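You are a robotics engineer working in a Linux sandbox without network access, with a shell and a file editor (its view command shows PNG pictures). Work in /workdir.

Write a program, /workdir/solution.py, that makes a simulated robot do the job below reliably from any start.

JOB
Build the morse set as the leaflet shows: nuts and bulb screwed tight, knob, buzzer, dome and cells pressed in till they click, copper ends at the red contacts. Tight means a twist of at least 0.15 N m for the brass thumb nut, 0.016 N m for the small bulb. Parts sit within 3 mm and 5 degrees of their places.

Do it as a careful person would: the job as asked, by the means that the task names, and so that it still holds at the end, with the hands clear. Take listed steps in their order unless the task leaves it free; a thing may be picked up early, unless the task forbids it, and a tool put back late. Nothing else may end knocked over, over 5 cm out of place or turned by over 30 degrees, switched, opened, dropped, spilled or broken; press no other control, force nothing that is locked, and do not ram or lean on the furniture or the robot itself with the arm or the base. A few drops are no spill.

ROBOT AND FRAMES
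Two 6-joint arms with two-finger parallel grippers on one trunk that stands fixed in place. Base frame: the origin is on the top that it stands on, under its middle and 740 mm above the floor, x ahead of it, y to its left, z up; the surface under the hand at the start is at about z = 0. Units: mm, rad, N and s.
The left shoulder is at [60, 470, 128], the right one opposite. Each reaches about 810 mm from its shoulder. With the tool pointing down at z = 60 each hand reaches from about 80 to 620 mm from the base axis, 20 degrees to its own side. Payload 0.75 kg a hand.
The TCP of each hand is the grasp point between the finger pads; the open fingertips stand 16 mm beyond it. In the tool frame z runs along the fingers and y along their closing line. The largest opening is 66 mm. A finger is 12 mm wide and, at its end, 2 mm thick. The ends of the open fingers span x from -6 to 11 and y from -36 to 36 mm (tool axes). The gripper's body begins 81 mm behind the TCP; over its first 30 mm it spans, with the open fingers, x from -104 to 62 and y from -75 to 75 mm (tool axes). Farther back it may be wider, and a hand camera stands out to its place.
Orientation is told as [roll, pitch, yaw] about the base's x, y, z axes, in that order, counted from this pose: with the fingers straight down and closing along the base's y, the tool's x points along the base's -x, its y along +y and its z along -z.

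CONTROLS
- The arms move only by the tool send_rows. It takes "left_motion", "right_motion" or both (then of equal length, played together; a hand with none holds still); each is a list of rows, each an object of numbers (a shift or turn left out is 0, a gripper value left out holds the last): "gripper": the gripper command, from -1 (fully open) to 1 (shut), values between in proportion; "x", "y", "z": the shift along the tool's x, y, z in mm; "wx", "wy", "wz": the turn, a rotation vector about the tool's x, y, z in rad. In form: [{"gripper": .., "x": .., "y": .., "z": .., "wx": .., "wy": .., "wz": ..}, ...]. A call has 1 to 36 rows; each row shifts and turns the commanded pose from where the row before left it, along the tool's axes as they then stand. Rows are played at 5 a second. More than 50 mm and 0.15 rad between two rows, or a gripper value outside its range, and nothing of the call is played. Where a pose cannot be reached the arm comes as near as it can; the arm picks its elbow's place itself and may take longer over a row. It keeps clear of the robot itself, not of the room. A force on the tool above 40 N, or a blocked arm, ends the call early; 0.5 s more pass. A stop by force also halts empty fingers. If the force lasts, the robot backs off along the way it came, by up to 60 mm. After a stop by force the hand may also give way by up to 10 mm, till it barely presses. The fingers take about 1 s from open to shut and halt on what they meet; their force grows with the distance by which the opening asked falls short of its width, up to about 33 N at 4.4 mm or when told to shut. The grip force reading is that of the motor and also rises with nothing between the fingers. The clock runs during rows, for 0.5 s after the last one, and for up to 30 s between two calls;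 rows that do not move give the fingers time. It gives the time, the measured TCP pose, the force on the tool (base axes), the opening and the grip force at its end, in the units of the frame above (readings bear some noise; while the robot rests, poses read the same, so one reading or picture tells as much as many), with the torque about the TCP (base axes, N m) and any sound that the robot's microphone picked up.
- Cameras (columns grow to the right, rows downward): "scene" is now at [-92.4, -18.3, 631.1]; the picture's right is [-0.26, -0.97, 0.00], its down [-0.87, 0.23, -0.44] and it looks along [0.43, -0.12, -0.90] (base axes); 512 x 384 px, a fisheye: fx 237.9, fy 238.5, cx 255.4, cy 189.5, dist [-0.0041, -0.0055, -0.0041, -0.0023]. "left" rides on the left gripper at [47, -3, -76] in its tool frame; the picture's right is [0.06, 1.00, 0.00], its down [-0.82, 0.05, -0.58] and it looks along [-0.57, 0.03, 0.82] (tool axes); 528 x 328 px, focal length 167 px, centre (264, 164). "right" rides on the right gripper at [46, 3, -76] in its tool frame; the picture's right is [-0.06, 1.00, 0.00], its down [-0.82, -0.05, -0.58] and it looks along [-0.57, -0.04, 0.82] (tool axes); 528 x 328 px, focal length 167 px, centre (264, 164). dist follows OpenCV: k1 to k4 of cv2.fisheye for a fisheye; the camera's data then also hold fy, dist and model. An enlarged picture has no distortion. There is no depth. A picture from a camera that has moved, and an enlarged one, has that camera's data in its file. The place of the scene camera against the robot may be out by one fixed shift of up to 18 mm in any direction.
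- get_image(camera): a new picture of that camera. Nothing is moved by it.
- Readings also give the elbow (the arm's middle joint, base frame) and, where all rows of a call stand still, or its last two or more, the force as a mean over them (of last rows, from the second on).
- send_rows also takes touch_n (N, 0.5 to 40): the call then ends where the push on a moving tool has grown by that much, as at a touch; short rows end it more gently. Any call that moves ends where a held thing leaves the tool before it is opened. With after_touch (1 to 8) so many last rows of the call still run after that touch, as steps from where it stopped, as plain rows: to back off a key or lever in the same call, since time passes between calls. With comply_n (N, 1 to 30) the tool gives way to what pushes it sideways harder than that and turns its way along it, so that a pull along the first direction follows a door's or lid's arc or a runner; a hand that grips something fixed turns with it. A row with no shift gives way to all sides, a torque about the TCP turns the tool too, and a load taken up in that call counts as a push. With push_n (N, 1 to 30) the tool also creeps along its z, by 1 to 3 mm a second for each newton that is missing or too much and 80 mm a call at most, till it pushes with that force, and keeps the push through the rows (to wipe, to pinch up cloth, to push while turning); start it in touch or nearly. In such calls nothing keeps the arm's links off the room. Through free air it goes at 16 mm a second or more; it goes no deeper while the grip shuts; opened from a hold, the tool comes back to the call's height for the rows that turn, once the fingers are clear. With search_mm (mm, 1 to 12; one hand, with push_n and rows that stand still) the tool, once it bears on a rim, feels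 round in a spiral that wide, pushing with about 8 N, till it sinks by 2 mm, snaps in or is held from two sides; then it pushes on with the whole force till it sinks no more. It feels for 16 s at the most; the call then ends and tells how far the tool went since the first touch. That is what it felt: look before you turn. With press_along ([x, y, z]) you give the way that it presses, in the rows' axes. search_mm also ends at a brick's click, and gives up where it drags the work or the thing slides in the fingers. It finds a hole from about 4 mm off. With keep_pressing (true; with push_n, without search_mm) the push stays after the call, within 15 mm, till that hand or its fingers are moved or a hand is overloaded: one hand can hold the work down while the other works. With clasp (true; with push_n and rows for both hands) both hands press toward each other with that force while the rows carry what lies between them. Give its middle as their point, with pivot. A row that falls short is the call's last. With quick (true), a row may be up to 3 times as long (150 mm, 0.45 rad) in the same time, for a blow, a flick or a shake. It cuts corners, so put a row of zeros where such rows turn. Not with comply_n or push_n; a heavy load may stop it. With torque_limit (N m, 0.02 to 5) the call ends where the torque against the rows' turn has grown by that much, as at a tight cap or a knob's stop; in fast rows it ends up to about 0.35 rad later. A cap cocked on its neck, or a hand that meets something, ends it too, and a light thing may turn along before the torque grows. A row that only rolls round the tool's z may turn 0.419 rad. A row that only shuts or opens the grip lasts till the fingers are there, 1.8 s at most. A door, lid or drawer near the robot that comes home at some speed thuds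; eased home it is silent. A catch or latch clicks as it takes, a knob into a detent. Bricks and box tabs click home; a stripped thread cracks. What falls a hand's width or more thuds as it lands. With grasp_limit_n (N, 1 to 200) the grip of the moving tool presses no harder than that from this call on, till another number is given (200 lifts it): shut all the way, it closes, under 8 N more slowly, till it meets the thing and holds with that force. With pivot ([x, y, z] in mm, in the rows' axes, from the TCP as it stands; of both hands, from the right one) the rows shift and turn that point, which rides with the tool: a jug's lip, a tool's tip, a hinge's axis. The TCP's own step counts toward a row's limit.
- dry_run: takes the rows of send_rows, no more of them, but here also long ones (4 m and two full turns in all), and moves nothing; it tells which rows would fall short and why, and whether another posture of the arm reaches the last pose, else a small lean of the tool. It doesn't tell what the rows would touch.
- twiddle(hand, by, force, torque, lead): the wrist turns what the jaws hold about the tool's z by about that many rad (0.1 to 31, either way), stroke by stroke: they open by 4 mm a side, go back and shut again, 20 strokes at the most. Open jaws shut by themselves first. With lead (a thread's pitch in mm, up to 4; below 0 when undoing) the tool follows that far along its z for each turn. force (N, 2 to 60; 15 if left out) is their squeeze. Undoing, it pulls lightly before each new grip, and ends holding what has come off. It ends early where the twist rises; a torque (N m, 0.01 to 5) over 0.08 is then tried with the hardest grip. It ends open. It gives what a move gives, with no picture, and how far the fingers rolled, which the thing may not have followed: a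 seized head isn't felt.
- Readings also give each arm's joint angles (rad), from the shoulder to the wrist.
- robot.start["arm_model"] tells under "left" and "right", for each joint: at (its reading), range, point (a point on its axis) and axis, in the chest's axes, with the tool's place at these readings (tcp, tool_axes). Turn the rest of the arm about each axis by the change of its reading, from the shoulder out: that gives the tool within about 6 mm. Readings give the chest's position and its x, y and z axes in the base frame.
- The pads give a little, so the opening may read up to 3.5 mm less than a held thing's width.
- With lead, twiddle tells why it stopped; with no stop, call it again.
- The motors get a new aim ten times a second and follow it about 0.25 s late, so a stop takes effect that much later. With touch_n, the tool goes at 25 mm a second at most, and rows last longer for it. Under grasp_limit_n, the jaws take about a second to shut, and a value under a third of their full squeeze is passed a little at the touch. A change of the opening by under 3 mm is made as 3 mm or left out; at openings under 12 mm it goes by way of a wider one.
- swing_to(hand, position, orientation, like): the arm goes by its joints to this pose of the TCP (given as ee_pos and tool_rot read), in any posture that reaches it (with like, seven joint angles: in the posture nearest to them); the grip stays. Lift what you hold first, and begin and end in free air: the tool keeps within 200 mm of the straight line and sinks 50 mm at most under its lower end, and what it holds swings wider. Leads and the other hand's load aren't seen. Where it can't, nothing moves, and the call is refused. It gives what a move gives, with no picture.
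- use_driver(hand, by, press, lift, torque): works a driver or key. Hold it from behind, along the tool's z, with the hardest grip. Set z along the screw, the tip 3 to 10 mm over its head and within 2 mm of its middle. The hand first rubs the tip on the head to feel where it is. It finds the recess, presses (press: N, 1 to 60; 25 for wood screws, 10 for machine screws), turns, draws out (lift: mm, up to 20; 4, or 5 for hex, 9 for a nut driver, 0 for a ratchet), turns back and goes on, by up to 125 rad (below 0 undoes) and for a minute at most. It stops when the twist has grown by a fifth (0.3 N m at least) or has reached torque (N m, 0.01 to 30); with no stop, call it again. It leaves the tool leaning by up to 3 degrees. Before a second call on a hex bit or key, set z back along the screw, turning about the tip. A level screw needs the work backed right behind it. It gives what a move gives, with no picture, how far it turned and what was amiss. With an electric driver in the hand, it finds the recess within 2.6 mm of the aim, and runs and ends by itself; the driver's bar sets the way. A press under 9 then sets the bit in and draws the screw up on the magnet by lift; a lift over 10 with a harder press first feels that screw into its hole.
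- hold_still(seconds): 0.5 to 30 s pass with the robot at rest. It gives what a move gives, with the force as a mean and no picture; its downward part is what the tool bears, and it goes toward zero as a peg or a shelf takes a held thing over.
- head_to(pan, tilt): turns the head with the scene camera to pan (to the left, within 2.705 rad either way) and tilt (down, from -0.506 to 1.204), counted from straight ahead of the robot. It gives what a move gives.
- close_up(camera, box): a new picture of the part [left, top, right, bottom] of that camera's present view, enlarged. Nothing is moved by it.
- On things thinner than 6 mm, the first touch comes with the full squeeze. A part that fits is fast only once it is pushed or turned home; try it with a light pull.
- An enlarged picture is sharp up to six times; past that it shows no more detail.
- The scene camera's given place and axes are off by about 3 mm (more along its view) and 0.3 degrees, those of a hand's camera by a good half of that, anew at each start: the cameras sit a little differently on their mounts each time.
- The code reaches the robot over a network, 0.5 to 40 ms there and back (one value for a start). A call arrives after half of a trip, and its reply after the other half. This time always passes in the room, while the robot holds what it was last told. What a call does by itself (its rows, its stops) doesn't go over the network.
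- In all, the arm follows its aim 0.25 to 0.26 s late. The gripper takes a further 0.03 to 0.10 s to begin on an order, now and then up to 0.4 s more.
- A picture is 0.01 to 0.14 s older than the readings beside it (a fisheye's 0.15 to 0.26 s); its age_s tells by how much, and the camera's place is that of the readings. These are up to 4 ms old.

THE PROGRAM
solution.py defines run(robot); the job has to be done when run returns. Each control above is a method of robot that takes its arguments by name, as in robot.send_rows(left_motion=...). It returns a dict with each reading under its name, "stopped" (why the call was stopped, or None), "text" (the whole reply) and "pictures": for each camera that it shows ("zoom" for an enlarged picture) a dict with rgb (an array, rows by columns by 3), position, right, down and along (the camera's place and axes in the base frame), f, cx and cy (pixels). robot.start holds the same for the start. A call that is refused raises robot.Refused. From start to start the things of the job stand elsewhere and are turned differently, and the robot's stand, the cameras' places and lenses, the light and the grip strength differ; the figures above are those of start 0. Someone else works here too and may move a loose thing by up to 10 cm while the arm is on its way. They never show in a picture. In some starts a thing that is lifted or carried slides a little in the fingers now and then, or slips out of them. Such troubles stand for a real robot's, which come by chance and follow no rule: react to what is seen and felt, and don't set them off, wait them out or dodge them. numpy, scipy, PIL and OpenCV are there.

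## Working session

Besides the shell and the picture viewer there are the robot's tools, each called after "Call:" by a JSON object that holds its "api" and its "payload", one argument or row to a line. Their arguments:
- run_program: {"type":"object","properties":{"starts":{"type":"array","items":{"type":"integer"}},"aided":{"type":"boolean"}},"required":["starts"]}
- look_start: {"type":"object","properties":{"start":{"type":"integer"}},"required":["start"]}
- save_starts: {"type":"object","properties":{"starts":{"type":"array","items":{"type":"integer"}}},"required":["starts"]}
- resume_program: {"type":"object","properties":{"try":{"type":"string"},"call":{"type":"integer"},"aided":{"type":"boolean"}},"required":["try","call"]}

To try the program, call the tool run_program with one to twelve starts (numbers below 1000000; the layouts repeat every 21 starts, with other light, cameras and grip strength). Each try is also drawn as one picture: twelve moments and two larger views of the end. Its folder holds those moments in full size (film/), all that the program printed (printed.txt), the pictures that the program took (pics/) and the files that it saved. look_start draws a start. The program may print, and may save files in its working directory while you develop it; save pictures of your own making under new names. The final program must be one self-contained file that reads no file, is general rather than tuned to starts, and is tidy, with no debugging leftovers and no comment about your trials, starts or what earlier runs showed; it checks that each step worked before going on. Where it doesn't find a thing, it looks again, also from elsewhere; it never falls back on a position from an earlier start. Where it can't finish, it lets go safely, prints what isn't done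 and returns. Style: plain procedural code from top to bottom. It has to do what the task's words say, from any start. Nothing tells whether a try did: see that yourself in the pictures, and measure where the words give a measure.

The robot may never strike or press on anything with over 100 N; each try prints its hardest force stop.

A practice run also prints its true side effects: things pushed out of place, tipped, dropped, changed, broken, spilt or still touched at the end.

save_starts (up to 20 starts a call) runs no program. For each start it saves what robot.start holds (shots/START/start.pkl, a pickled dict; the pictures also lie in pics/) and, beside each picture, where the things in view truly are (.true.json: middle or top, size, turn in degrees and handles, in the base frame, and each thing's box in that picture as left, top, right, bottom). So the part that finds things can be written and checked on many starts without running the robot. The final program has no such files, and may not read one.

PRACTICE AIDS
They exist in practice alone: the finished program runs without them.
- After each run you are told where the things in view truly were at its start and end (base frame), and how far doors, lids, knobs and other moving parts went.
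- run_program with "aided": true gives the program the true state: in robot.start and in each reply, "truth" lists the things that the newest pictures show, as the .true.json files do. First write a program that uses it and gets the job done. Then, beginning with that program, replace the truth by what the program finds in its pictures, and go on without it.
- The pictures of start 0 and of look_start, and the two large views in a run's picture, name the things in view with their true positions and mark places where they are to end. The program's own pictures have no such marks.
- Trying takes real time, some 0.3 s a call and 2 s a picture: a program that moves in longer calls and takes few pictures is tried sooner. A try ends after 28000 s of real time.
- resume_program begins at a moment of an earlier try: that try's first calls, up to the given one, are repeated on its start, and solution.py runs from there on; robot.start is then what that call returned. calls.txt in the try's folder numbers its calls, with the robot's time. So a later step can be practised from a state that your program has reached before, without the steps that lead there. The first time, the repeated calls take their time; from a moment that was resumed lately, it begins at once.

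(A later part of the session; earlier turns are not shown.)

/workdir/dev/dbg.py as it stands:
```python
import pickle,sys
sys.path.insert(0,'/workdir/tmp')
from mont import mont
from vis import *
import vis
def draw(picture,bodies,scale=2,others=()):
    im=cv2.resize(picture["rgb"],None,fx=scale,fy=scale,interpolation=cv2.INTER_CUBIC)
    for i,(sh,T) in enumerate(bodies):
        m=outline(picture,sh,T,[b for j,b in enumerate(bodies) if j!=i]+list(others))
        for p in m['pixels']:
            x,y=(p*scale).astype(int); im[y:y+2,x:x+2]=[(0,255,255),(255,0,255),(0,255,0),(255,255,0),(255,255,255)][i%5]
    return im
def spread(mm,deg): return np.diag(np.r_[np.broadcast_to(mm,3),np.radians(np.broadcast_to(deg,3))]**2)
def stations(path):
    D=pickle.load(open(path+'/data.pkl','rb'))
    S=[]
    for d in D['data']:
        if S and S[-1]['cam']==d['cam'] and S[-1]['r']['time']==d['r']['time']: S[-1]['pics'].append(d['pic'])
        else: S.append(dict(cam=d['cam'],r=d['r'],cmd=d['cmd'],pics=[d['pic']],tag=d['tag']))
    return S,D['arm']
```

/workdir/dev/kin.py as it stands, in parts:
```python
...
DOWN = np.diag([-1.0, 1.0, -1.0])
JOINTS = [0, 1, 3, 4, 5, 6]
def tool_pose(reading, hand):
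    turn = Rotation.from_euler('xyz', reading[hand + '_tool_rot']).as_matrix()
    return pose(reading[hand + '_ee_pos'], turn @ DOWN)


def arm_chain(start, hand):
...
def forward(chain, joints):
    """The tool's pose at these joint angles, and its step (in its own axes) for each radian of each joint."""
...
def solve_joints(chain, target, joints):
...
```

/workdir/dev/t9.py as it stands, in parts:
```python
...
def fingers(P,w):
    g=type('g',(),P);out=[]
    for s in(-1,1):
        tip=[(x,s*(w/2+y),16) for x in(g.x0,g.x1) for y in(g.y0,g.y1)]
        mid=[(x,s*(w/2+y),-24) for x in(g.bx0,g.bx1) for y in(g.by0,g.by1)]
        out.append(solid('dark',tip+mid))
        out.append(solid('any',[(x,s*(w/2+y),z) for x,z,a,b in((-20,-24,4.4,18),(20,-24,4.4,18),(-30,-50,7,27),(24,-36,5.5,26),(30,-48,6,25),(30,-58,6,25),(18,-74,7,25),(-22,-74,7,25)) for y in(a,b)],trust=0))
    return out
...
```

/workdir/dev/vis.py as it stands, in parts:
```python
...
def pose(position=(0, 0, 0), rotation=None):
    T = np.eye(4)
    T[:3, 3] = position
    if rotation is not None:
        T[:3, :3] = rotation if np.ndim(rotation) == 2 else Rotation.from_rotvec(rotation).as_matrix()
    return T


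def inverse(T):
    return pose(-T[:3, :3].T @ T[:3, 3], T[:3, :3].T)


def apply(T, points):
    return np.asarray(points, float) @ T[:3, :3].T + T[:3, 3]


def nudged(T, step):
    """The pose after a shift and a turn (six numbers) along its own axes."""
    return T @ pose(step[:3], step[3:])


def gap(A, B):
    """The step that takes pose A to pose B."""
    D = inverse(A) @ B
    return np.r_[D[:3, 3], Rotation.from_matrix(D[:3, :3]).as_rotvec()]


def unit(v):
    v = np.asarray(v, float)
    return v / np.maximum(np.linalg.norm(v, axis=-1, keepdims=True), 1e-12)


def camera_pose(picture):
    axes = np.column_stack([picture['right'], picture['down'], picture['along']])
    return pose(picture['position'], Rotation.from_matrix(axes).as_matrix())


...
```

```bash
cd /workdir; cut -c1-900 runs/010_start1/log.txt
```

```text
left [200.  60. 160.] [0.0, 0.0, -0.5] 4.1 [201.9, 62.1, 154.4] [0.019, 0.002, -0.501] [-4.7, 10.9, -3.8] 0.0 None
{'stopped': None, 'text': 'taken', 'taken': ''}
{'stopped': None, 'text': 'every row is in reach', 'every row is in reach': ''}
{'stopped': None, 'text': 'left hand would fall short: row 1 (row 1: the arm is stretched; short by 432.0 mm and 0.0 rad; no clear posture reaches the last pose from here)', 'left hand would fall short': 'row 1 (row 1: the arm is stretched; short by 432.0 mm and 0.0 rad; no clear posture reaches the last pose from here)'}
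{'stopped': None, 'text': 'time: 4.9\nleft_ee_pos: [199.5, 60.7, 138.4]\nleft_tool_rot: [0.005, 0.005, -0.501]\nleft_wrist_force: [0.2, -1.5, 4.7]\nleft_moment: [0.22, -0.06, -0.02]\nleft_width: 0.0\nleft_grip_force: 24.9\nleft_joint angles: [1.243, 0.281, 0.0, 1.497, 0.0, 1.372, 0.742]\nleft_elbow: [104.9, 337.1, 400.0]\nright_ee_pos: [370.7, -408.8, 290.3]\nright_tool_rot: [-0.004, 0.014, 0.0]\nright_wrist_force: [0.1, 0.5, 0.7]\nright_moment: [-0.08, 0.0, -0.02]\nright_width: 66.0\nright_grip_force: 0.0\nright_joint angles: [0.195, -0.113, 0.0, 1.492, 0.0, 1.778, 0.195]\nright_elbow: [84.9, -465.1, 433.2]\nchest position: [-0.0, 0.1, 128.0]\nchest axes: [[1.0, 0.0, 0.0], [0.0, 1.0, 0.0], [0.0, 0.0, 1.0]]\nhead pan, tilt: [0.436, 1.201]', 'time': 4.9, 'left_ee_pos': [199.5, 60.7, 138.4], 'left_tool_rot': [0.005, 0.005, -0.501], 'left_wrist_force': [0.2, -1.5, 4.7], 'left_moment': [0.22
swing 4.9 [199.5, 60.7, 138.4] [0.005, 0.005, -0.501] [0.2, -1.5, 4.7] None [ 1.  3.  1. -0.  3. -0.]
zero 5.6 [199.4, 60.8, 138.0] [0.005, 0.005, -0.499] [0.3, -1.8, 4.0] None [ 1.  3.  3. -0.  2.  2.]
swing same 6.3 [199.3, 60.6, 137.6] [0.005, 0.007, -0.499] [0.5, -1.8, 3.4] None [1. 5. 1. 1. 3. 1.]
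swing2 7.2 [157.9, 15.6, 73.0] [0.017, 0.017, -0.508] [-2.8, 12.1, -0.2] None [ 1.  4. 18.  2.  2. -7.]
down20 8.5 [160.2, 10.8, 58.8] [0.005, 0.005, -0.506] [0.8, -2.4, 4.1] None [-1.  4. -2.  0.  5. -7.]
up20 9.8 [158.8, 17.1, 61.6] [0.032, 0.03, -0.504] [-0.7, -0.5, -6.4] None [-1. 26. 22.  2. -4. -6.]
touch 11.1 [159.0, 16.8, 62.0] [0.032, 0.028, -0.504] [-1.9, 5.7, -0.8] stopped in row 4 (left hand): the force on the tool changed by as much as was asked; the commanded pose now lies on the row's line, as far along as the tool got 
time: 11.1
left_ee_pos: [159.0, 16.8, 62.0]
left_tool_rot: [0.032, 0.028, -0.504]
left_wrist_force: [-1.9, 5.7, -0.8]
left_moment: [-0.28, 0.04, 0.05]
left_width: 0.0
left_grip_force: 25.4
left_joint angles: [1.354, 0.48, 0.0, 1.449, 0.002, 1.255, 0.848]
left_elbow: [101.1, 283.0, 367.1]
right_ee_pos: [370.7, -408.8, 290.4]
right_tool_rot: [-0.004, 0.014, -0.002]
right_wrist_force: [0.4, -0.4, 0.8]
right_moment: [-0.03, -0.01, -0.05]
right_width: 66.0
right_grip_force: 0.1
right_joint angles: [0.194, -0.113, 0.0, 1.492, 0.0, 1.778, 0.195]
right_elbow: [84.9, -465.1, 433.2]
left joints allow a turn about the tool's z of: [3.84, -2.094]
chest position: [-0.0, 0.1, 128.0]
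chest axes: [[1.0, 0.0, 0.0], [0.0, 1.0, 0.0], [0.0, 0.0, 1.0]]
head pan, tilt: [0.436, 1.201]
stopped in row 4 (left hand): the force on the tool changed by as much as was asked; the commanded pose now lies on the row's line, as far along as the tool got
zero 12.0 [159.0, 16.8, 62.0] [0.032, 0.028, -0.504] [-0.9, 6.0, -1.3] None 
up30 13.7 [158.8, 18.7, 80.4] [0.049, 0.043, -0.505] [0.9, -0.7, -7.5] None 
swing 14.5 [160.5, 11.5, 73.9] [0.012, 0.012, -0.505] [1.5, -5.8, 2.3] None [-2. 13. -1.  1.  4. -8.]
touch 19.6 [160.0, 11.5, 36.8] [0.009, 0.007, -0.494] [-0.1, 2.8, -0.6] stopped in row 23 (left hand): the force on the tool changed by as much as was asked; the commanded pose now lies on the row's line, as far along as the tool got 
time: 19.6
left_ee_pos: [160.0, 11.5, 36.8]
left_tool_rot: [0.009, 0.007, -0.494]
left_wrist_force: [-0.1, 2.8, -0.6]
left_moment: [-0.31, 0.06, 0.02]
left_width: 0.0
left_grip_force: 24.7
left_joint angles: [1.356, 0.51, 0.0, 1.487, 0.0, 1.155, 0.86]
left_elbow: [102.1, 276.1, 361.1]
right_ee_pos: [370.8, -408.9, 290.4]
right_tool_rot: [-0.004, 0.014, -0.002]
right_wrist_force: [-1.1, 0.1, -1.1]
right_moment: [-0.02, -0.03, -0.05]
right_width: 66.0
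right_grip_force: 0.1
right_joint angles: [0.194, -0.113, 0.0, 1.492, 0.0, 1.778, 0.195]
right_elbow: [84.9, -465.1, 433.2]
left joints allow a turn about the tool's z of: [3.84, -2.094]
chest position: [-0.0, 0.1, 128.0]
chest axes: [[1.0, 0.0, 0.0], [0.0, 1.0, 0.0], [0.0, 0.0, 1.0]]
head pan, tilt: [0.436, 1.201]
stopped in row 23 (left hand): the force on the tool changed by as much as was asked; the commanded pose now lies on the row's line, as far along as the tool got
zero 20.6 [159.3, 14.2, 36.9] [0.019, 0.016, -0.498] [-1.8, 8.2, -1.2] None 
up30 22.3 [159.6, 14.5, 54.9] [0.033, 0.028, -0.497] [0.7, -0.7, -6.0] None 
swing 23.0 [159.3, 16.0, 60.5] [0.033, 0.028, -0.497] [1.0, 0.4, -6.7] None [-1. 31. 18. -0. -6.  2.]
touch 24.4 [159.9, 12.8, 60.5] [0.021, 0.017, -0.497] [1.8, -5.7, 1.1] stopped in row 5 (left hand): the force on the tool changed by as much as was asked; the commanded pose now lies on the row's line, as far along as the tool got 
time: 24.4
left_ee_pos: [159.9, 12.8, 60.5]
left_tool_rot: [0.021, 0.017, -0.497]
left_wrist_force: [1.8, -5.7, 1.1]
left_moment: [0.16, -0.1, -0.02]
left_width: 0.0
left_grip_force: 25.1
left_joint angles: [1.356, 0.485, 0.0, 1.445, 0.0, 1.239, 0.857]
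left_elbow: [101.1, 281.8, 365.7]
right_ee_pos: [370.8, -408.9, 290.4]
right_tool_rot: [-0.004, 0.014, -0.002]
right_wrist_force: [0.8, 0.1, 0.4]
right_moment: [-0.02, -0.01, -0.03]
right_width: 66.0
right_grip_force: 0.1
right_joint angles: [0.194, -0.113, 0.0, 1.492, 0.0, 1.778, 0.195]
right_elbow: [84.9, -465.1, 433.2]
left joints allow a turn about the tool's z of: [3.84, -2.094]
chest position: [-0.0, 0.1, 128.0]
chest axes: [[1.0, 0.0, 0.0], [0.0, 1.0, 0.0], [0.0, 0.0, 1.0]]
head pan, tilt: [0.436, 1.201]
stopped in row 5 (left hand): the force on the tool changed by as much as was asked; the commanded pose now lies on the row's line, as far along as the tool got
zero 25.3 [159.7, 12.5, 59.9] [0.017, 0.016, -0.497] [1.7, -9.8, 1.7] None 
up30 27.1 [159.5, 16.1, 78.8] [0.035, 0.03, -0.497] [0.3, -0.9, -6.9] None 
swing 27.8 [160.4, 11.0, 75.3] [0.01, 0.011, -0.499] [0.6, -4.2, 3.8] None [-2. 12. -3.  2.  6. -2.]
down35 29.7 [159.9, 12.3, 42.8] [0.007, 0.007, -0.499] [1.0, -2.1, 4.2] None [-1.  2.  4.  1.  3. -0.]
push 34.2 [160.0, 11.8, 36.7] [0.002, 0.003, -0.499] [0.6, 0.4, 12.5] None 
time: 34.2
left_ee_pos: [160.0, 11.8, 36.7]
left_tool_rot: [0.002, 0.003, -0.499]
left_wrist_force: [0.6, 0.4, 12.5]
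left_mean force: [0.06, 0.05, 12.65]
left_moment: [0.36, 0.21, 0.03]
left_width: 0.0
left_grip_force: 25.3
left_joint angles: [1.356, 0.504, 0.0, 1.496, 0.002, 1.145, 0.855]
left_elbow: [102.1, 277.2, 361.9]
right_ee_pos: [370.8, -409.0, 290.4]
right_tool_rot: [-0.002, 0.014, -0.002]
right_wrist_force: [0.2, 0.5, 0.3]
right_mean force: [0.03, 0.2, -0.04]
right_moment: [-0.05, -0.01, -0.01]
right_width: 66.0
right_grip_force: 0.0
right_joint angles: [0.194, -0.113, 0.0, 1.492, 0.0, 1.778, 0.195]
right_elbow: [84.9, -465.1, 433.2]
left joints allow a turn about the tool's z of: [3.84, -2.094]
chest position: [-0.0, 0.1, 128.0]
chest axes: [[1.0, 0.0, 0.0001], [0.0, 1.0, 0.0], [-0.0001, 0.0, 1.0]]
head pan, tilt: [0.436, 1.201]
zero 35.1 [160.0, 11.8, 36.7] [0.002, 0.003, -0.499] [0.2, 1.6, 13.3] None 
up30 36.8 [158.7, 17.5, 45.1] [0.033, 0.03, -0.497] [0.4, -1.1, -6.4] None 
swing 37.6 [159.1, 16.2, 60.3] [0.033, 0.03, -0.497] [0.1, -1.0, -5.6] None [-1. 31. 18.  1. -5.  1.]
down35 39.5 [159.8, 10.5, 42.1] [0.007, 0.007, -0.5] [0.5, -2.9, 4.1] None [-0.  8. -4.  1.  5. -0.]
step 40.8 [159.7, 10.9, 39.3] [0.007, 0.007, -0.5] [-0.3, -2.0, 5.9] None [-0.  7. -2.  1.  5. -0.]
step 42.1 [159.6, 10.6, 36.7] [0.007, 0.007, -0.5] [-1.0, -1.2, 6.5] None [ 0.  7. -4.  1.  7. -0.]
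step 43.4 [159.6, 10.6, 36.7] [0.006, 0.005, -0.499] [0.4, -3.7, 14.3] None [ 1.  2. -6. -0. 12.  2.]
step 44.7 [159.6, 10.6, 36.7] [0.004, 0.004, -0.499] [0.3, -1.2, 16.9] None [ 0. -4. -7.  0. 16.  1.]
step 46.0 [159.5, 10.6, 36.7] [0.002, 0.002, -0.499] [-0.6, 2.5, 20.8] None [  1. -10.  -7.   0.  20.   2.]
step 47.3 [159.5, 10.6, 36.7] [0.0, 0.0, -0.501] [-1.5, 10.0, 24.6] None [  1. -16.  -8.  -0.  24.  -0.]
step 48.6 [159.5, 10.6, 36.7] [-0.002, -0.002, -0.501] [-1.2, 6.7, 30.0] None [  1. -22.  -8.  -0.  28.  -0.]
step 49.9 [159.5, 10.7, 36.7] [-0.005, -0.005, -0.503] [-1.3, 5.8, 33.8] None [  1. -30.  -6.  -1.  29.  -2.]
step 51.2 [159.5, 10.6, 36.7] [-0.007, -0.005, -0.503] [-2.6, 8.6, 35.8] None [  0. -35.  -8.   1.  35.  -3.]
step 52.3 [159.8, 10.9, 36.9] [-0.007, -0.003, -0.504] [-1.3, 5.4, -1.7] stopped in row 3 (left hand): the force on the tool passed its limit at 46 N (the readings are from after the stop); the commanded pose is now the measured one [ -1. -40. -12.   3.  44.  -6.]
up 54.4 [159.7, 13.3, 104.2] [0.011, 0.012, -0.505] [-0.6, -1.4, -6.2] None 
```

```bash
cd /workdir
cat > solution.py <<'E'
import sys; sys.path.insert(0,'/workdir/dev')
from kin import *
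import pickle
def run(robot):
    f=open('log.txt','w'); out=[]
    rng=np.random.default_rng(0)
    for h,p,yaw in (('left',(130,30,80),-1.5),('right',(215,-60,80),0.0)):
        ch=arm_chain(robot.start,h)
        def q(r): return solve_joints(ch,tool_pose(r,h),np.take(r[h+'_joint angles'],JOINTS))
        if h=='right': robot.swing_to(hand='left',position=[160,250,160],orientation=[0,0,0])
        r=robot.swing_to(hand=h,position=[p[0],p[1],160],orientation=[0,0,yaw])
        r=robot.swing_to(hand=h,position=list(p),orientation=[0,0,yaw])
        aim=pose(p,Rotation.from_euler('z',yaw).as_matrix()@DOWN); qc=solve_joints(ch,aim,q(r))
        for j in range(6):
            for s in [1]*10+[-1]*16+[1]*6:
                qc=qc.copy(); qc[j]+=s*(0.0035 if j in(1,2,3,4,5) else 0.002)
                T=forward(ch,qc)[0]; d=gap(aim,T); aim=T
                r=robot.send_rows(**{h+'_motion':[dict(zip(('x','y','z','wx','wy','wz'),map(float,d)))]})
                out.append((h,j,qc,q(r)))
    pickle.dump(out,open('data.pkl','wb'))
E
```

```text
(no output)
```

Call:
{"api": "run_program", "payload": {
  "starts": [1]
}}

```text
start 1: the program ran to its end; ended at 280 s after 389 calls; force stops 0; side effects: none; picture: runs/011_start1/film.png
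truly, at the start (base frame, mm): morse board middle [183.0, -18.0, 20.0], turned -90.0 degrees; spacer block middle [233.0, 190.0, 10.0], turned 0.0 degrees; brass strip middle [165.0, 265.0, 21.0], turned 0.0 degrees; brass thumb nut middle [153.0, 189.0, 11.0], turned 90.0 degrees; brass thumb nut middle [107.0, 189.0, 11.0], turned 90.0 degrees; round cell middle [218.0, -271.0, 17.0], turned -92.0 degrees; round cell middle [215.0, -341.0, 17.0], turned 88.0 degrees; key knob middle [62.0, 189.0, 15.0], turned 90.0 degrees; buzzer middle [143.0, -263.0, 14.0], turned 88.0 degrees; lamp dome middle [140.0, -343.0, 23.0], turned 88.0 degrees; orange t-shirt middle [289.0, 547.0, 31.0], its own corners (two of the hem, then the upper outer ends) [[321.0, 558.0, 9.0], [295.0, 565.0, 1.0], [231.0, 633.0, 1.0], [316.0, 447.0, 2.0]], the middle of its top edge [245.0, 530.0, 2.0], 21% lying open; buzzer parts tray middle [167.0, -304.0, 7.0], turned -92.0 degrees; magnifying glass middle [630.0, 560.0, 9.0], turned -65.0 degrees; tape measure middle [650.0, -530.0, 33.0], turned -70.0 degrees; key parts tray middle [165.0, 225.0, 10.0], turned -90.0 degrees; morse set leaflet middle [415.0, -15.0, 133.0], turned -89.0 degrees
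truly, at the end (base frame, mm): morse board middle [183.0, -18.0, 20.0], turned -90.0 degrees; spacer block middle [233.0, 190.0, 10.0], turned 0.0 degrees; brass strip middle [165.0, 265.0, 21.0], turned 0.0 degrees; brass thumb nut middle [153.0, 189.0, 11.0], turned 90.0 degrees; brass thumb nut middle [107.0, 189.0, 11.0], turned 90.0 degrees; round cell middle [218.0, -271.0, 17.0], turned -92.0 degrees; round cell middle [215.0, -341.0, 17.0], turned 88.0 degrees; key knob middle [62.0, 189.0, 15.0], turned 90.0 degrees; buzzer middle [143.0, -263.0, 14.0], turned 88.0 degrees; lamp dome middle [140.0, -343.0, 23.0], turned 88.0 degrees; key parts tray middle [165.0, 225.0, 10.0], turned -90.0 degrees; morse set leaflet middle [415.0, -15.0, 133.0], turned -89.0 degrees; buzzer parts tray middle [167.0, -304.0, 7.0], turned -92.0 degrees; orange t-shirt middle [289.0, 547.0, 31.0], its own corners (two of the hem, then the upper outer ends) [[321.0, 558.0, 9.0], [295.0, 565.0, 1.0], [231.0, 633.0, 1.0], [316.0, 447.0, 2.0]], the middle of its top edge [245.0, 530.0, 2.0], 21% lying open
```

```bash
cd /workdir; python - <<'E'
import pickle,numpy as np
np.set_printoptions(linewidth=250,suppress=True)
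D=pickle.load(open('runs/011_start1/data.pkl','rb'))
for h in('left','right'):
  for j in range(6):
    d=[x for x in D if x[0]==h and x[1]==j]
    qc=np.array([x[2] for x in d]);q=np.array([x[3] for x in d])
    print(h,j,'q   ',' '.join('%5.1f'%v for v in 1000*(q[:,j]-qc[0,j])))
    print(h,j,'lead',' '.join('%5.1f'%v for v in 1000*(qc[:,j]-q[:,j])), '| others range',(1000*np.ptp(q,axis=0)).round())
E
```

```text
left 0 q     -2.7   0.1   2.5   4.5   5.6   6.7   8.6  11.2  15.5  16.0  15.9  15.6  14.7  11.3   8.4   7.9   8.1   7.8   4.2   3.8  -1.0  -5.2  -7.1  -8.6 -10.1 -12.5 -13.0 -13.0 -11.6  -9.8  -7.2  -4.7
left 0 lead   2.7   1.9   1.5   1.5   2.4   3.3   3.4   2.8   0.5   2.0   0.1  -1.6  -2.7  -1.3  -0.4  -1.9  -4.1  -5.8  -4.2  -5.8  -3.0  -0.8  -0.9  -1.4  -1.9  -1.5   1.0   3.0   3.6   3.8   3.2   2.7 | others range [29.  8.  5.  3.  8. 14.]
left 1 q      8.3   8.1  11.2  16.0  21.1  21.7  22.6  28.0  31.0  35.6  37.0  36.7  37.8  37.1  37.3  37.3  37.2  37.2  30.7  26.8  26.4  22.4  18.9  13.9  13.2   6.8   6.7   5.8   5.0   4.8   4.5   4.9
left 1 lead  -8.3  -4.6  -4.2  -5.5  -7.1  -4.2  -1.6  -3.5  -3.0  -4.1  -9.0 -12.2 -16.8 -19.6 -23.3 -26.8 -30.2 -33.7 -30.7 -30.3 -33.4 -32.9 -32.9 -31.4 -34.2 -31.3 -27.7 -23.3 -19.0 -15.3 -11.5  -8.4 | others range [ 3. 33.  6.  3. 11.  5.]
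left 2 q      6.9   8.9   8.3  12.9  15.8  19.9  22.1  24.3  26.4  32.3  31.9  31.9  26.0  24.4  24.6  22.9  21.7  14.5  14.0   8.3   7.5  -1.3  -2.7  -6.5 -10.5 -12.0 -14.5 -15.0 -11.7 -11.5  -9.1  -4.7
left 2 lead  -6.9  -5.4  -1.3  -2.4  -1.8  -2.4  -1.1   0.2   1.6  -0.8  -3.9  -7.4  -5.0  -6.9 -10.6 -12.4 -14.7 -11.0 -14.0 -11.8 -14.5  -9.2 -11.3 -11.0 -10.5 -12.5  -6.5  -2.5  -2.3   1.0   2.1   1.2 | others range [ 2.  6. 47.  3. 10.  4.]
left 3 q     -1.4  -1.4  -1.4   2.8   5.9  20.0  19.8  19.8  19.8  30.6  28.6  27.3  25.2  23.1  22.0  19.8   5.8   5.8   4.6   0.3  -2.0  -5.2  -9.5 -10.5 -10.5 -22.8 -22.7 -22.7 -22.8 -10.8 -10.8  -8.4
left 3 lead   1.4   4.9   8.4   7.7   8.1  -2.5   1.2   4.7   8.2   0.9  -0.6  -2.8  -4.2  -5.6  -8.0  -9.3   1.2  -2.3  -4.6  -3.8  -5.0  -5.3  -4.5  -7.0 -10.5  -1.7   1.7   5.2   8.8   0.3   3.8   4.9 | others range [ 2.  3.  6. 53.  6. 10.]
left 4 q     -2.7   2.2   2.2   1.7   9.2   9.0  15.8  15.6  23.2  25.2  25.2  25.2  18.0  18.2  18.2  16.5  16.6  14.6   3.3   3.3   0.5  -4.0  -8.5  -8.3 -13.9 -17.3 -19.9 -21.2 -21.3 -17.7  -7.7  -7.3
left 4 lead   2.7   1.3   4.8   8.8   4.8   8.5   5.2   8.9   4.8   6.3   2.8  -0.7   3.0  -0.7  -4.2  -6.0  -9.6 -11.1  -3.3  -6.8  -7.5  -6.5  -5.5  -9.2  -7.1  -7.2  -1.1   3.7   7.3   7.2   0.7   3.8 | others range [ 1.  2.  6.  5. 47.  4.]
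left 5 q     -1.1  -1.1   9.2   9.0  11.7  11.6  12.3  12.5  24.7  24.7  23.9  25.0  22.8  22.8  16.0  16.0   8.0   8.0  -2.3  -2.3  -2.5 -14.1 -14.1 -14.1 -14.2 -20.5 -21.4 -20.0 -18.4 -18.4 -11.2 -11.1
left 5 lead   1.1   4.6  -2.2   1.5   2.3   5.9   8.7  12.0   3.3   6.8   4.1  -0.5  -1.8  -5.3  -2.0  -5.5  -1.0  -4.5   2.3  -1.2  -4.5   3.6   0.1  -3.4  -6.8  -4.0   0.4   2.5   4.4   7.9   4.2   7.6 | others range [ 2.  2.  6.  4. 11. 46.]
right 0 q     -1.4  -1.5  -0.4   6.1   6.5   9.3   9.4   9.6   9.7  13.0  13.2  13.2  13.2   9.8   9.5   7.2   5.1   5.1   3.0   1.9  -0.1  -2.2  -3.8  -5.2  -9.7  -9.8  -9.8 -10.0  -9.9  -9.6  -5.1  -4.6
right 0 lead   1.4   3.5   4.4  -0.1   1.5   0.7   2.6   4.4   6.3   5.0   2.8   0.8  -1.2   0.2  -1.5  -1.2  -1.1  -3.1  -3.0  -3.9  -3.9  -3.8  -4.2  -4.8  -2.3  -4.2  -2.2  -0.0   1.9   3.6   1.1   2.6 | others range [23.  8.  5.  7.  9. 11.]
right 1 q      8.0  11.0  11.2  12.7  19.5  23.7  23.8  31.4  32.0  32.1  32.2  32.2  31.3  31.8  31.7  31.5  32.7  31.9  32.2  24.8  25.6  23.7  20.1  17.5  10.8   9.3   7.0   7.3   6.4   6.2   6.8   6.4
right 1 lead  -8.0  -7.5  -4.2  -2.2  -5.5  -6.2  -2.8  -6.9  -4.0  -0.6  -4.2  -7.7 -10.3 -14.3 -17.7 -21.0 -25.7 -28.4 -32.2 -28.3 -32.6 -34.2 -34.1 -35.0 -31.8 -33.8 -28.0 -24.8 -20.4 -16.7 -13.8  -9.9 | others range [ 2. 26.  6.  2. 11.  3.]
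right 2 q      7.1  11.7  12.5  15.8  20.7  24.5  27.9  31.6  37.8  37.5  38.7  38.7  37.9  35.4  32.8  25.8  24.8  14.2  11.8  11.3   9.7   3.6   1.8  -4.0 -11.5 -14.5 -13.0 -12.3 -13.3  -7.0  -5.0  -1.1
right 2 lead  -7.1  -8.2  -5.5  -5.3  -6.7  -7.0  -6.9  -7.1  -9.8  -6.0 -10.7 -14.2 -16.9 -17.9 -18.8 -15.3 -17.8 -10.7 -11.8 -14.8 -16.7 -14.1 -15.8 -13.5  -9.5 -10.0  -8.0  -5.2  -0.7  -3.5  -2.0  -2.4 | others range [ 1.  2. 53.  2. 18.  2.]
right 3 q     -2.9   1.0   2.8   2.8  14.6  14.9  19.3  19.3  19.3  24.2  28.0  24.1  22.1  22.1  17.3  13.9   9.8   6.0   3.2   2.2  -2.2  -6.0 -10.5 -12.9 -15.9 -18.7 -18.7 -18.7 -13.8 -13.8 -12.0  -6.2
right 3 lead   2.9   2.5   4.2   7.7  -0.6   2.6   1.7   5.2   8.7   7.3   0.0   0.4  -1.1  -4.6  -3.3  -3.4  -2.8  -2.5  -3.2  -5.7  -4.8  -4.5  -3.5  -4.6  -5.1  -5.8  -2.3   1.2  -0.2   3.3   5.0   2.7 | others range [ 2.  2.  6. 47.  5.  7.]
right 4 q     -0.8  -0.8   3.1   6.9   6.3  13.0  15.8  18.0  23.0  23.3  26.2  26.7  23.7  24.2  23.5  15.7  15.8   4.1   4.4   3.5   1.6  -9.1 -11.6 -11.5 -14.2 -14.9 -14.7 -16.3 -11.0 -11.0  -7.5  -7.5
right 4 lead   0.8   4.3   3.9   3.6   7.7   4.5   5.2   6.5   5.0   8.2   1.8  -2.2  -2.7  -6.7  -9.5  -5.2  -8.8  -0.6  -4.4  -7.0  -8.6  -1.4  -2.4  -6.0  -6.8  -9.6  -6.3  -1.2  -3.0   0.5   0.5   4.0 | others range [ 2.  2.  5.  7. 43.  9.]
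right 5 q     -3.1   4.9   4.9   4.9  11.7  11.8  17.5  21.9  24.4  29.6  29.9  21.9  22.4  22.4  14.4  14.7   7.0   7.8   3.4   3.3   0.8  -8.5  -8.5 -12.3 -20.8 -20.8 -20.8 -20.8 -13.5 -13.4  -6.5  -7.1
right 5 lead   3.1  -1.4   2.1   5.6   2.3   5.7   3.5   2.6   3.6   1.9  -1.9   2.6  -1.4  -4.9  -0.4  -4.2  -0.0  -4.3  -3.4  -6.8  -7.8  -2.0  -5.5  -5.2  -0.2  -3.7  -0.2   3.3  -0.5   2.9  -0.5   3.6 | others range [ 1.  1.  8.  7. 10. 51.]
```

```bash
cd /workdir/dev; python t10.py; python - <<'E'
import pickle,numpy as np
np.set_printoptions(linewidth=200,suppress=True,precision=3)
from kin import *
import json,glob
for i in range(20):
    T={}
    for f in glob.glob(f'/workdir/shots/{i}/pics/*.true.json'):
        for t in json.load(open(f))['things']: T[t['name']]=t
    b=T.get('morse board')
    if not b: print(i,'-');continue
    W=pose(b['centre'],(0,0,np.radians(b['yaw'])))
    st=pickle.load(open(f'/workdir/shots/{i}/start.pkl','rb'))
    print(i,b['centre'][:2],b['yaw'],'studs',apply(W,[(-95,-55,0),(-40,-55,0),(85,-55,0),(-92,35,0)])[:,:2].round().tolist(),'L',st['left_ee_pos'],'R',st['right_ee_pos'],T.get('morse set leaflet',{}).get('centre'))
print(arm_chain(st,'left'),arm_chain(st,'right')['range'])
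E
```

```text
left 66.0 0.99 [-3.84 -1.24  1.82  0.06  0.01  0.12]
left 50.0 0.71 [ 0.53  0.75 -8.15  0.05  0.01 -0.05]
left 33.0 0.68 [  1.33   0.21 -10.     0.04   0.    -0.03]
left 23.0 0.7 [  2.32  -0.14 -12.25   0.02  -0.01  -0.02]
left 13.0 1.0 [-3.69 -1.27  1.6   0.03 -0.04  0.03]
[np.float64(0.94), np.float64(0.93), np.float64(0.96), np.float64(0.95), np.float64(0.94), np.float64(0.94), np.float64(0.94), np.float64(0.97), np.float64(0.93), np.float64(0.93), np.float64(0.94), np.float64(0.96), np.float64(0.94), np.float64(0.96)]
[ 0.54  0.43 -0.22 -1.9   0.45 -0.32] [ 0.02 -0.5  -0.24] [0.05 0.13 0.  ] [-0.154  0.447  0.005  0.     0.038  0.027 -0.017  0.208  0.061  0.024] rms [0.29 0.26 0.17 0.15 0.15 0.13]
[ 0.55  0.38 -0.22 -2.07  0.51 -0.28] [ 0.01 -0.48  0.24] [0.04 0.13 0.  ] [-0.204  0.628  0.005  0.002  0.     0.     0.     0.     0.     0.   ] rms [0.3  0.24 0.26 0.15 0.17 0.11]
right 66.0 1.0 [-0.81  0.81  0.33 -0.02  0.01 -0.21]
right 50.0 1.0 [-0.8   0.8   0.39 -0.02 -0.02 -0.23]
right 33.0 1.0 [-0.79  0.8   0.4  -0.01 -0.02 -0.19]
right 23.0 1.0 [-0.8   0.81  0.4  -0.02 -0.03 -0.13]
right 13.0 1.0 [-0.8   0.81  0.39 -0.01 -0.03 -0.06]
[np.float64(0.95), np.float64(0.85), np.float64(0.93), np.float64(0.97), np.float64(0.93), np.float64(0.97), np.float64(0.95), np.float64(0.93), np.float64(0.97), np.float64(0.98), np.float64(0.95), np.float64(0.95), np.float64(0.95), np.float64(0.95), np.float64(0.95)]
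[-0.53 -0.08  0.2   1.79 -0.33  0.44] [ 0.22 -0.15  0.68] [0.08 0.15 0.  ] [ 0.23   0.677  0.005  0.001 -0.053  0.025  0.04   0.131  0.036 -0.025] rms [0.2  0.44 0.21 0.23 0.15 0.08]
[-0.53 -0.04  0.18  1.7  -0.32  0.41] [ 0.22 -0.2   0.63] [0.08 0.15 0.  ] [0.263 0.782 0.005 0.002 0.    0.    0.    0.    0.    0.   ] rms [0.22 0.46 0.18 0.23 0.15 0.08]
0 [176.0, -44.0] -88.0 studs [[118.0, 49.0], [120.0, -6.0], [124.0, -131.0], [208.0, 49.0]] L [287.7, 17.2, 215.0] R [365.3, -451.9, 254.6] [437.0, 33.0, 133.0]
1 [183.0, -18.0] -90.0 studs [[128.0, 77.0], [128.0, 22.0], [128.0, -103.0], [218.0, 74.0]] L [396.6, 469.7, 284.4] R [370.8, -408.9, 290.3] [415.0, -15.0, 133.0]
2 [159.0, -10.0] -89.0 studs [[102.0, 84.0], [103.0, 29.0], [105.0, -96.0], [192.0, 83.0]] L [288.4, 4.0, 214.6] R [375.8, -298.8, 216.9] [435.0, -4.0, 133.0]
3 [158.0, -11.0] -85.0 studs [[95.0, 79.0], [100.0, 24.0], [111.0, -100.0], [185.0, 84.0]] L [350.7, 33.2, 214.0] R [338.4, -338.7, 250.8] [448.0, -119.0, 133.0]
4 [177.0, -18.0] -94.0 studs [[129.0, 81.0], [125.0, 26.0], [116.0, -99.0], [218.0, 71.0]] L [288.3, -1.8, 214.2] R [382.6, -420.5, 262.6] [457.0, -56.0, 133.0]
5 [179.0, -48.0] -84.0 studs [[114.0, 41.0], [120.0, -14.0], [133.0, -138.0], [204.0, 47.0]] L [395.0, 469.6, 203.1] R [297.6, -293.9, 337.9] [422.0, -126.0, 133.0]
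6 [180.0, -16.0] -83.0 studs [[114.0, 72.0], [121.0, 17.0], [136.0, -107.0], [204.0, 80.0]] L [288.0, -1.2, 214.4] R [292.1, -300.1, 338.1] [452.0, 26.0, 133.0]
7 [182.0, -27.0] -84.0 studs [[117.0, 62.0], [123.0, 7.0], [136.0, -117.0], [207.0, 68.0]] L [288.1, 8.6, 214.8] R [354.2, -416.2, 271.5] [427.0, -142.0, 133.0]
8 [154.0, -42.0] -87.0 studs [[94.0, 50.0], [97.0, -5.0], [104.0, -130.0], [184.0, 52.0]] L [396.6, 469.5, 292.6] R [312.3, -278.0, 297.6] [437.0, -130.0, 133.0]
9 [150.0, -55.0] -89.0 studs [[93.0, 39.0], [94.0, -16.0], [96.0, -141.0], [183.0, 38.0]] L [395.8, 470.1, 240.0] R [315.2, -429.3, 244.9] [418.0, -120.0, 133.0]
10 [180.0, -28.0] -73.0 studs [[100.0, 47.0], [116.0, -6.0], [152.0, -125.0], [187.0, 70.0]] L [288.0, 3.4, 213.9] R [353.4, -339.3, 268.6] [448.0, 65.0, 133.0]
11 [173.0, -27.0] -86.0 studs [[112.0, 64.0], [115.0, 9.0], [124.0, -116.0], [201.0, 67.0]] L [395.7, 470.5, 203.6] R [290.4, -301.4, 338.4] None
12 [170.0, -7.0] -94.0 studs [[122.0, 92.0], [118.0, 37.0], [109.0, -88.0], [211.0, 82.0]] L [288.2, -1.1, 214.4] R [306.5, -338.9, 256.2] [440.0, 36.0, 133.0]
13 [150.0, -32.0] -90.0 studs [[95.0, 63.0], [95.0, 8.0], [95.0, -117.0], [185.0, 60.0]] L [395.3, 470.0, 203.5] R [339.9, -389.2, 333.2] None
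14 [178.0, -43.0] -85.0 studs [[115.0, 47.0], [120.0, -8.0], [131.0, -132.0], [205.0, 52.0]] L [396.1, 470.6, 277.5] R [295.6, -365.9, 283.6] [440.0, -83.0, 133.0]
15 [152.0, -48.0] -89.0 studs [[95.0, 46.0], [96.0, -9.0], [98.0, -134.0], [185.0, 45.0]] L [288.0, 2.4, 214.6] R [394.5, -427.0, 296.8] [443.0, 71.0, 133.0]
16 [178.0, -37.0] -95.0 studs [[131.0, 62.0], [127.0, 8.0], [116.0, -117.0], [221.0, 52.0]] L [351.3, 27.2, 214.3] R [366.3, -454.8, 244.4] [409.0, -127.0, 133.0]
17 [161.0, -51.0] -86.0 studs [[100.0, 40.0], [103.0, -15.0], [112.0, -140.0], [189.0, 43.0]] L [395.0, 470.8, 203.1] R [337.8, -448.8, 307.5] None
18 [159.0, -10.0] -91.0 studs [[106.0, 86.0], [105.0, 31.0], [103.0, -94.0], [196.0, 81.0]] L [288.4, 9.3, 214.7] R [274.1, -223.8, 326.1] [443.0, 23.0, 133.0]
19 [160.0, -25.0] -86.0 studs [[99.0, 66.0], [102.0, 11.0], [111.0, -114.0], [188.0, 69.0]] L [288.0, 11.9, 214.5] R [352.2, -356.7, 289.8] [438.0, -65.0, 133.0]
{'at': array([1.109, 0.635, 0.664, 0.002, 1.858, 1.103]), 'range': array([[-3.054,  3.054],
       [-1.815,  1.222],
       [ 0.035,  3.107],
       [-3.054,  3.054],
       [-1.833,  2.199],
       [-3.054,  3.054]]), 'points': array([[ 59.812, 469.924,  79.9  ],
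       [ 59.812, 469.924, 127.9  ],
       [160.593, 267.664, 334.   ],
       [246.562,  95.199, 387.6  ],
       [289.596,   9.016, 414.4  ],
       [288.696,  10.415, 309.6  ]]), 'axes': array([[ 0.   ,  0.   , -1.   ],
       [ 0.895,  0.446,  0.   ],
       [ 0.895,  0.446,  0.   ],
       [-0.43 ,  0.862, -0.268],
       [ 0.895,  0.446, -0.002],
       [ 0.009, -0.014,  1.   ]]), 'tool': array([[ -1.   ,   0.005,  -0.008, 287.895],
       [  0.005,   1.   ,   0.014,  11.815],
       [  0.008,   0.014,  -1.   , 214.6  ],
       [  0.   ,   0.   ,   0.   ,   1.   ]])} [[-3.054  3.054]
 [-1.815  1.222]
 [ 0.035  3.107]
 [-3.054  3.054]
 [-1.833  2.199]
 [-3.054  3.054]]
```

```bash
cd /workdir/dev; cat > arm.py <<'E'
from shapes import *

# ---------------------------------------------------------------- the arms

HANDS = ('left', 'right')
JOINTS = [0, 1, 3, 4, 5, 6]
DOWN = np.diag([-1.0, 1.0, -1.0])
UP = np.array([0, 0, 1.0])
# Friction: how far each joint's command must run ahead of the joint while it turns backward, and forward (rad).
LEAD = np.array([[-3, -31, -14, -5, -6, -3], [3, -5, -2, 5, 6, 3]]) / 1000


class Trouble(Exception):
    """A step went wrong in a way that the step itself cannot mend."""


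def read_pose(reading, hand):
    turn = Rotation.from_euler('xyz', reading[hand + '_tool_rot']).as_matrix()
    return pose(reading[hand + '_ee_pos'], turn @ DOWN)


def raised(T, height):
    return pose(height * UP) @ T


def forward(arm, joints):
    """The tool's pose at these joint angles, and its step (in its own axes) for each radian of each joint."""
    T, axes, points = np.eye(4), [], []
    turns = Rotation.from_rotvec(arm['axes'] * (joints - arm['at'])[:, None]).as_matrix()
    for axis, point, turn in zip(arm['axes'], arm['points'], turns):
        axes.append(T[:3, :3] @ axis)
        points.append(apply(T, point))
        T = T @ pose(point - turn @ point, turn)
    T = T @ arm['tool']
    return T, np.column_stack([np.cross(axes, T[:3, 3] - np.array(points)) @ T[:3, :3], axes @ T[:3, :3]]).T


def solve_joints(arm, target, joints):
    for _ in range(40):
        T, J = forward(arm, joints)
        step = np.linalg.solve(J, gap(T, target))
        joints = joints + step / max(1, np.abs(step).max() / 0.3)
        if np.abs(step).max() < 1e-5:
            break
    return joints


def new_arm(robot, hand):
    """The arm's model. Its errors are six joint offsets and a small step from the tool to the fingers."""
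    start = robot.start
    model = start['arm_model'][hand]
    chest = pose(start['chest position'], np.transpose(start['chest axes']))
    arm = {'robot': robot, 'hand': hand, 'at': np.take(model['at'], JOINTS), 'range': np.take(model['range'], JOINTS, 0),
           'points': apply(chest, np.take(model['point'], JOINTS, 0)),
           'axes': unit(np.take(model['axis'], JOINTS, 0) @ chest[:3, :3].T),
           'tool': chest @ pose(model['tcp'], Rotation.from_matrix(np.transpose(model['tool_axes'])).as_matrix()),
           'errors': np.zeros(12), 'lead': LEAD.copy(), 'held': None, 'sounds': []}
    arm['read mount'] = arm['mount'] = inverse(arm['tool']) @ camera_pose(start['pictures'][hand])
    take_reading(arm, start)
    arm['aim'] = arm['joints']
    return arm


def take_reading(arm, reading):
    hand = arm['hand']
    arm['joints'] = solve_joints(arm, read_pose(reading, hand), np.take(reading[hand + '_joint angles'], JOINTS))
    arm['width'], arm['force'] = reading[hand + '_width'], np.array(reading[hand + '_wrist_force'])
    arm['reading'] = reading


def hand_pose(arm, joints=None, errors=None):
    """Where the fingers truly are."""
    joints = arm['joints'] if joints is None else joints
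    errors = arm['errors'] if errors is None else errors
    return nudged(forward(arm, joints + errors[:6])[0], errors[6:12])


def joints_for(arm, target, near=None):
    """The joint readings that put the fingers at the target, with the elbow up."""
    if near is None:
        bearings = [np.arctan2(*(T[:3, 3] - arm['points'][0])[1::-1]) for T in (arm['tool'], target)]
        near = np.array([arm['at'][0] + arm['axes'][0, 2] * (bearings[1] - bearings[0]), 0.3, 1.4, 0, 1.4, 0])
        T, J = forward(arm, near)
        near[5] = gap(T, target)[5] * J[5, 5]
    joints = solve_joints(arm, target @ inverse(nudged(np.eye(4), arm['errors'][6:])), near) - arm['errors'][:6]
    joints[5] = (joints[5] + np.pi) % (2 * np.pi) - np.pi
    return joints


def command(arm, control, **arguments):
    reading = getattr(arm['robot'], control)(**arguments)
    take_reading(arm, reading)
    trace(arm, control, arguments, reading)
    return reading


def play(arm, aims, grip=None, **options):
    """Sends the commanded joint angles through these values, one row for each."""
    poses = [forward(arm, joints)[0] for joints in [arm['aim'], *aims]]
    rows = []
    for a, b in zip(poses, poses[1:]):
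        count = int(max(np.linalg.norm(gap(a, b)[:3]) / 45, np.linalg.norm(gap(a, b)[3:]) / 0.14)) + 1
        between = [nudged(a, gap(a, b) * k / count) for k in range(count + 1)]
        rows += [dict(zip(('x', 'y', 'z', 'wx', 'wy', 'wz'), gap(c, d).tolist())) for c, d in zip(between, between[1:])]
    if grip is not None:
        rows[0]['gripper'] = float(np.clip(1 - grip / 33, -1, 1))
    for first in range(0, len(rows), 36):
        reading = command(arm, 'send_rows', **{arm['hand'] + '_motion': rows[first:first + 36]}, **options)
        if reading['stopped']:
            arm['aim'] = arm['joints']
            return reading
    arm['aim'] = aims[-1]
    return reading


def joint_path(arm, start, target, stride):
    """Joint angles along a straight line to the target, stride mm apart but closer at both ends."""
    goal = joints_for(arm, target)
    origin = hand_pose(arm, start)[:3, 3]
    length = max(np.linalg.norm(target[:3, 3] - origin), 250 * np.abs(goal - start)[3:].max())
    count = int(length / stride) + 1
    speeds = np.minimum(1, (np.minimum(np.arange(count + 6), np.arange(count + 6)[::-1]) + 1) ** 1.5 * 2.5 / stride)
    if stride <= 2.5:
        speeds = np.ones(count)
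    path = []
    for part in np.cumsum(speeds) / speeds.sum():
        between = start + part * (goal - start)
        T = hand_pose(arm, between)
        T[:3, 3] = origin + part * (target[:3, 3] - origin)
        path.append(joints_for(arm, T, between))
    return path


def follow(arm, path, grip=None, learn=0.6, **options):
    """Takes the joints along the path, each commanded as far ahead as its friction needs."""
    middle, half = arm['lead'].mean(0), np.diff(arm['lead'], axis=0)[0] / 2
    path = np.array([arm['joints'], *path])
    side = np.clip((arm['aim'] - path[0] - middle) / half, -1, 1)
    aims, run = [], np.zeros(6)
    for joints, step in zip(path, [*np.diff(path, axis=0), np.zeros(6)]):
        side = np.clip(side + step / 0.0012, -1, 1)
        run = np.where(run * step < 0, 0, run) + step
        aims.append(joints + middle + side * half)
    reading = play(arm, aims, grip, **options)
    if not reading['stopped']:
        for j in np.flatnonzero((np.abs(run) > 0.004) & (np.abs(side) == 1)):
            way = int(side[j] > 0)
            arm['lead'][way, j] += learn * (path[-1, j] - arm['joints'][j])
            arm['lead'][1 - way, j] += learn * (path[-1, j] - arm['joints'][j]) / 2
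        arm['lead'] = np.clip(arm['lead'], LEAD - 0.025, LEAD + 0.025)
        arm['lead'][1] = np.maximum(arm['lead'][1], arm['lead'][0] + 0.002)
    return reading


def move(arm, *legs, **options):
    """Moves the fingers along straight legs, each a pose and the length of a row."""
    path = [arm['joints']]
    for target, stride in legs:
        path += joint_path(arm, path[-1], target, stride)
    return follow(arm, path[1:], **options)


def settle_aim(arm):
    """Makes the commanded pose known again after a control that moves it by itself."""
    aim = arm['joints'] + arm['lead'].mean(0)
    T = forward(arm, aim)[0]
    command(arm, 'swing_to', hand=arm['hand'], position=T[:3, 3].tolist(),
            orientation=Rotation.from_matrix(T[:3, :3] @ DOWN).as_euler('xyz').tolist(),
            like=np.insert(aim, 2, 0).tolist())
    arm['aim'] = aim


def pointing_down(position, yaw=0.0, pitch=0.0):
    """A hand's pose, turned by yaw about the vertical and then by pitch about its closing line."""
    return pose(position, Rotation.from_euler('ZY', (yaw, pitch)).as_matrix() @ DOWN)


# DEV
LOG = []
def note(*a):
    if not LOG: LOG.append(open('log.txt', 'w'))
    print(*[np.round(x, 2).tolist() if isinstance(x, np.ndarray) else round(x, 3) if isinstance(x, float) else x for x in a], file=LOG[0], flush=True)
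CALLS = [0]
def trace(arm, control, arguments, reading):
    CALLS[0] += 1
    keys = [l for l in reading['text'].split('\n') if not l.startswith(('time', 'left_', 'right_', 'chest', 'head', 'left joints', 'right joints'))]
    n = len(arguments.get(arm['hand'] + '_motion', []))
    note('   #%d' % CALLS[0], arm['hand'][0], control, n, {k: v for k, v in arguments.items() if 'motion' not in k and k not in ('hand', 'like', 'position', 'orientation')} or '', 't', reading['time'], hand_pose(arm)[:3, 3], 'w', arm['width'], 'F', arm['force'], *keys)
# END
E
cat > /workdir/solution.py <<'E'
import sys; sys.path.insert(0,'/workdir/dev')
from arm import *
import pickle
def run(robot):
    rng=np.random.default_rng(0); out=[]
    for h,p,yaw in (('left',(130,30,70),-1.5),('right',(215,-60,70),0.0)):
        a=new_arm(robot,h); settle_aim(a)
        for rep in range(3):
          for mode in range(4):
            T=pointing_down(np.array(p)+np.r_[rng.uniform(-25,25,2),0],yaw+rng.uniform(-.2,.2))
            move(a,(raised(T,70),30),(raised(T,12),10),(T,2))
            E=[gap(T,hand_pose(a))]
            side=np.cross(UP,unit(T[:3,3]-a['points'][0]))
            for k in range(5):
                if mode==0: move(a,(T,2))
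                if mode==1: move(a,(raised(T,8),2.5),(T,1.5))
                if mode==2: move(a,(pose(4*side)@raised(T,10),2.5),(raised(T,3),1.5),(T,1.5))
                if mode==3: move(a,(pose(4*side)@raised(T,10),2.5),(raised(T,3),.75),(T,.75))
                E.append(gap(T,hand_pose(a)))
            out.append((h,mode,T,np.array(E),a['points'][0],a['lead'].copy()))
        move(a,(pointing_down((180,np.sign(a['points'][0][1])*260,150)),30))
    pickle.dump(out,open('data.pkl','wb'))
E
cat > /workdir/tmp/e1.py <<'E'
import pickle,numpy as np,sys
np.set_printoptions(linewidth=250,suppress=True)
for h,mode,T,E,sh,lead in sorted(pickle.load(open(sys.argv[1]+'/data.pkl','rb')),key=lambda x:x[1]):
    d=E[:,:3]@T[:3,:3].T; r=T[:2,3]-sh[:2]; r/=np.linalg.norm(r)
    f=lambda v:' '.join('%5.1f'%x for x in v)
    print(h[0],mode,'rad',f(d[:,:2]@r),'| tan',f(d[:,:2]@[-r[1],r[0]]),'| z',f(d[:,2]),'| rot',f(1000*np.abs(E[1:,3:]).mean(0)))
print(lead*1000)
E
```

```text
(no output)
```

Call:
{"api": "run_program", "payload": {
  "starts": [1]
}}

```text
start 1: the program ran to its end; ended at 524 s after 150 calls; force stops 0; side effects: none; picture: runs/012_start1/film.png
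truly, at the start (base frame, mm): morse board middle [183.0, -18.0, 20.0], turned -90.0 degrees; spacer block middle [233.0, 190.0, 10.0], turned 0.0 degrees; brass strip middle [165.0, 265.0, 21.0], turned 0.0 degrees; brass thumb nut middle [153.0, 189.0, 11.0], turned 90.0 degrees; brass thumb nut middle [107.0, 189.0, 11.0], turned 90.0 degrees; round cell middle [218.0, -271.0, 17.0], turned -92.0 degrees; round cell middle [215.0, -341.0, 17.0], turned 88.0 degrees; key knob middle [62.0, 189.0, 15.0], turned 90.0 degrees; buzzer middle [143.0, -263.0, 14.0], turned 88.0 degrees; lamp dome middle [140.0, -343.0, 23.0], turned 88.0 degrees; orange t-shirt middle [289.0, 547.0, 31.0], its own corners (two of the hem, then the upper outer ends) [[321.0, 558.0, 9.0], [295.0, 565.0, 1.0], [231.0, 633.0, 1.0], [316.0, 447.0, 2.0]], the middle of its top edge [245.0, 530.0, 2.0], 21% lying open; buzzer parts tray middle [167.0, -304.0, 7.0], turned -92.0 degrees; magnifying glass middle [630.0, 560.0, 9.0], turned -65.0 degrees; tape measure middle [650.0, -530.0, 33.0], turned -70.0 degrees; key parts tray middle [165.0, 225.0, 10.0], turned -90.0 degrees; morse set leaflet middle [415.0, -15.0, 133.0], turned -89.0 degrees
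truly, at the end (base frame, mm): morse board middle [183.0, -18.0, 20.0], turned -90.0 degrees; spacer block middle [233.0, 190.0, 10.0], turned 0.0 degrees; brass strip middle [165.0, 265.0, 21.0], turned 0.0 degrees; brass thumb nut middle [153.0, 189.0, 11.0], turned 90.0 degrees; brass thumb nut middle [107.0, 189.0, 11.0], turned 90.0 degrees; round cell middle [218.0, -271.0, 17.0], turned -92.0 degrees; round cell middle [215.0, -341.0, 17.0], turned 88.0 degrees; key knob middle [62.0, 189.0, 15.0], turned 90.0 degrees; buzzer middle [143.0, -263.0, 14.0], turned 88.0 degrees; small bulb middle [97.0, -301.0, 19.0], turned 88.0 degrees; lamp dome middle [140.0, -343.0, 23.0], turned 88.0 degrees; key parts tray middle [165.0, 225.0, 10.0], turned -90.0 degrees; buzzer parts tray middle [167.0, -304.0, 7.0], turned -92.0 degrees; orange t-shirt middle [289.0, 547.0, 31.0], its own corners (two of the hem, then the upper outer ends) [[321.0, 558.0, 9.0], [295.0, 565.0, 1.0], [231.0, 633.0, 1.0], [316.0, 447.0, 2.0]], the middle of its top edge [245.0, 530.0, 2.0], 21% lying open; morse set leaflet middle [415.0, -15.0, 133.0], turned -89.0 degrees
```

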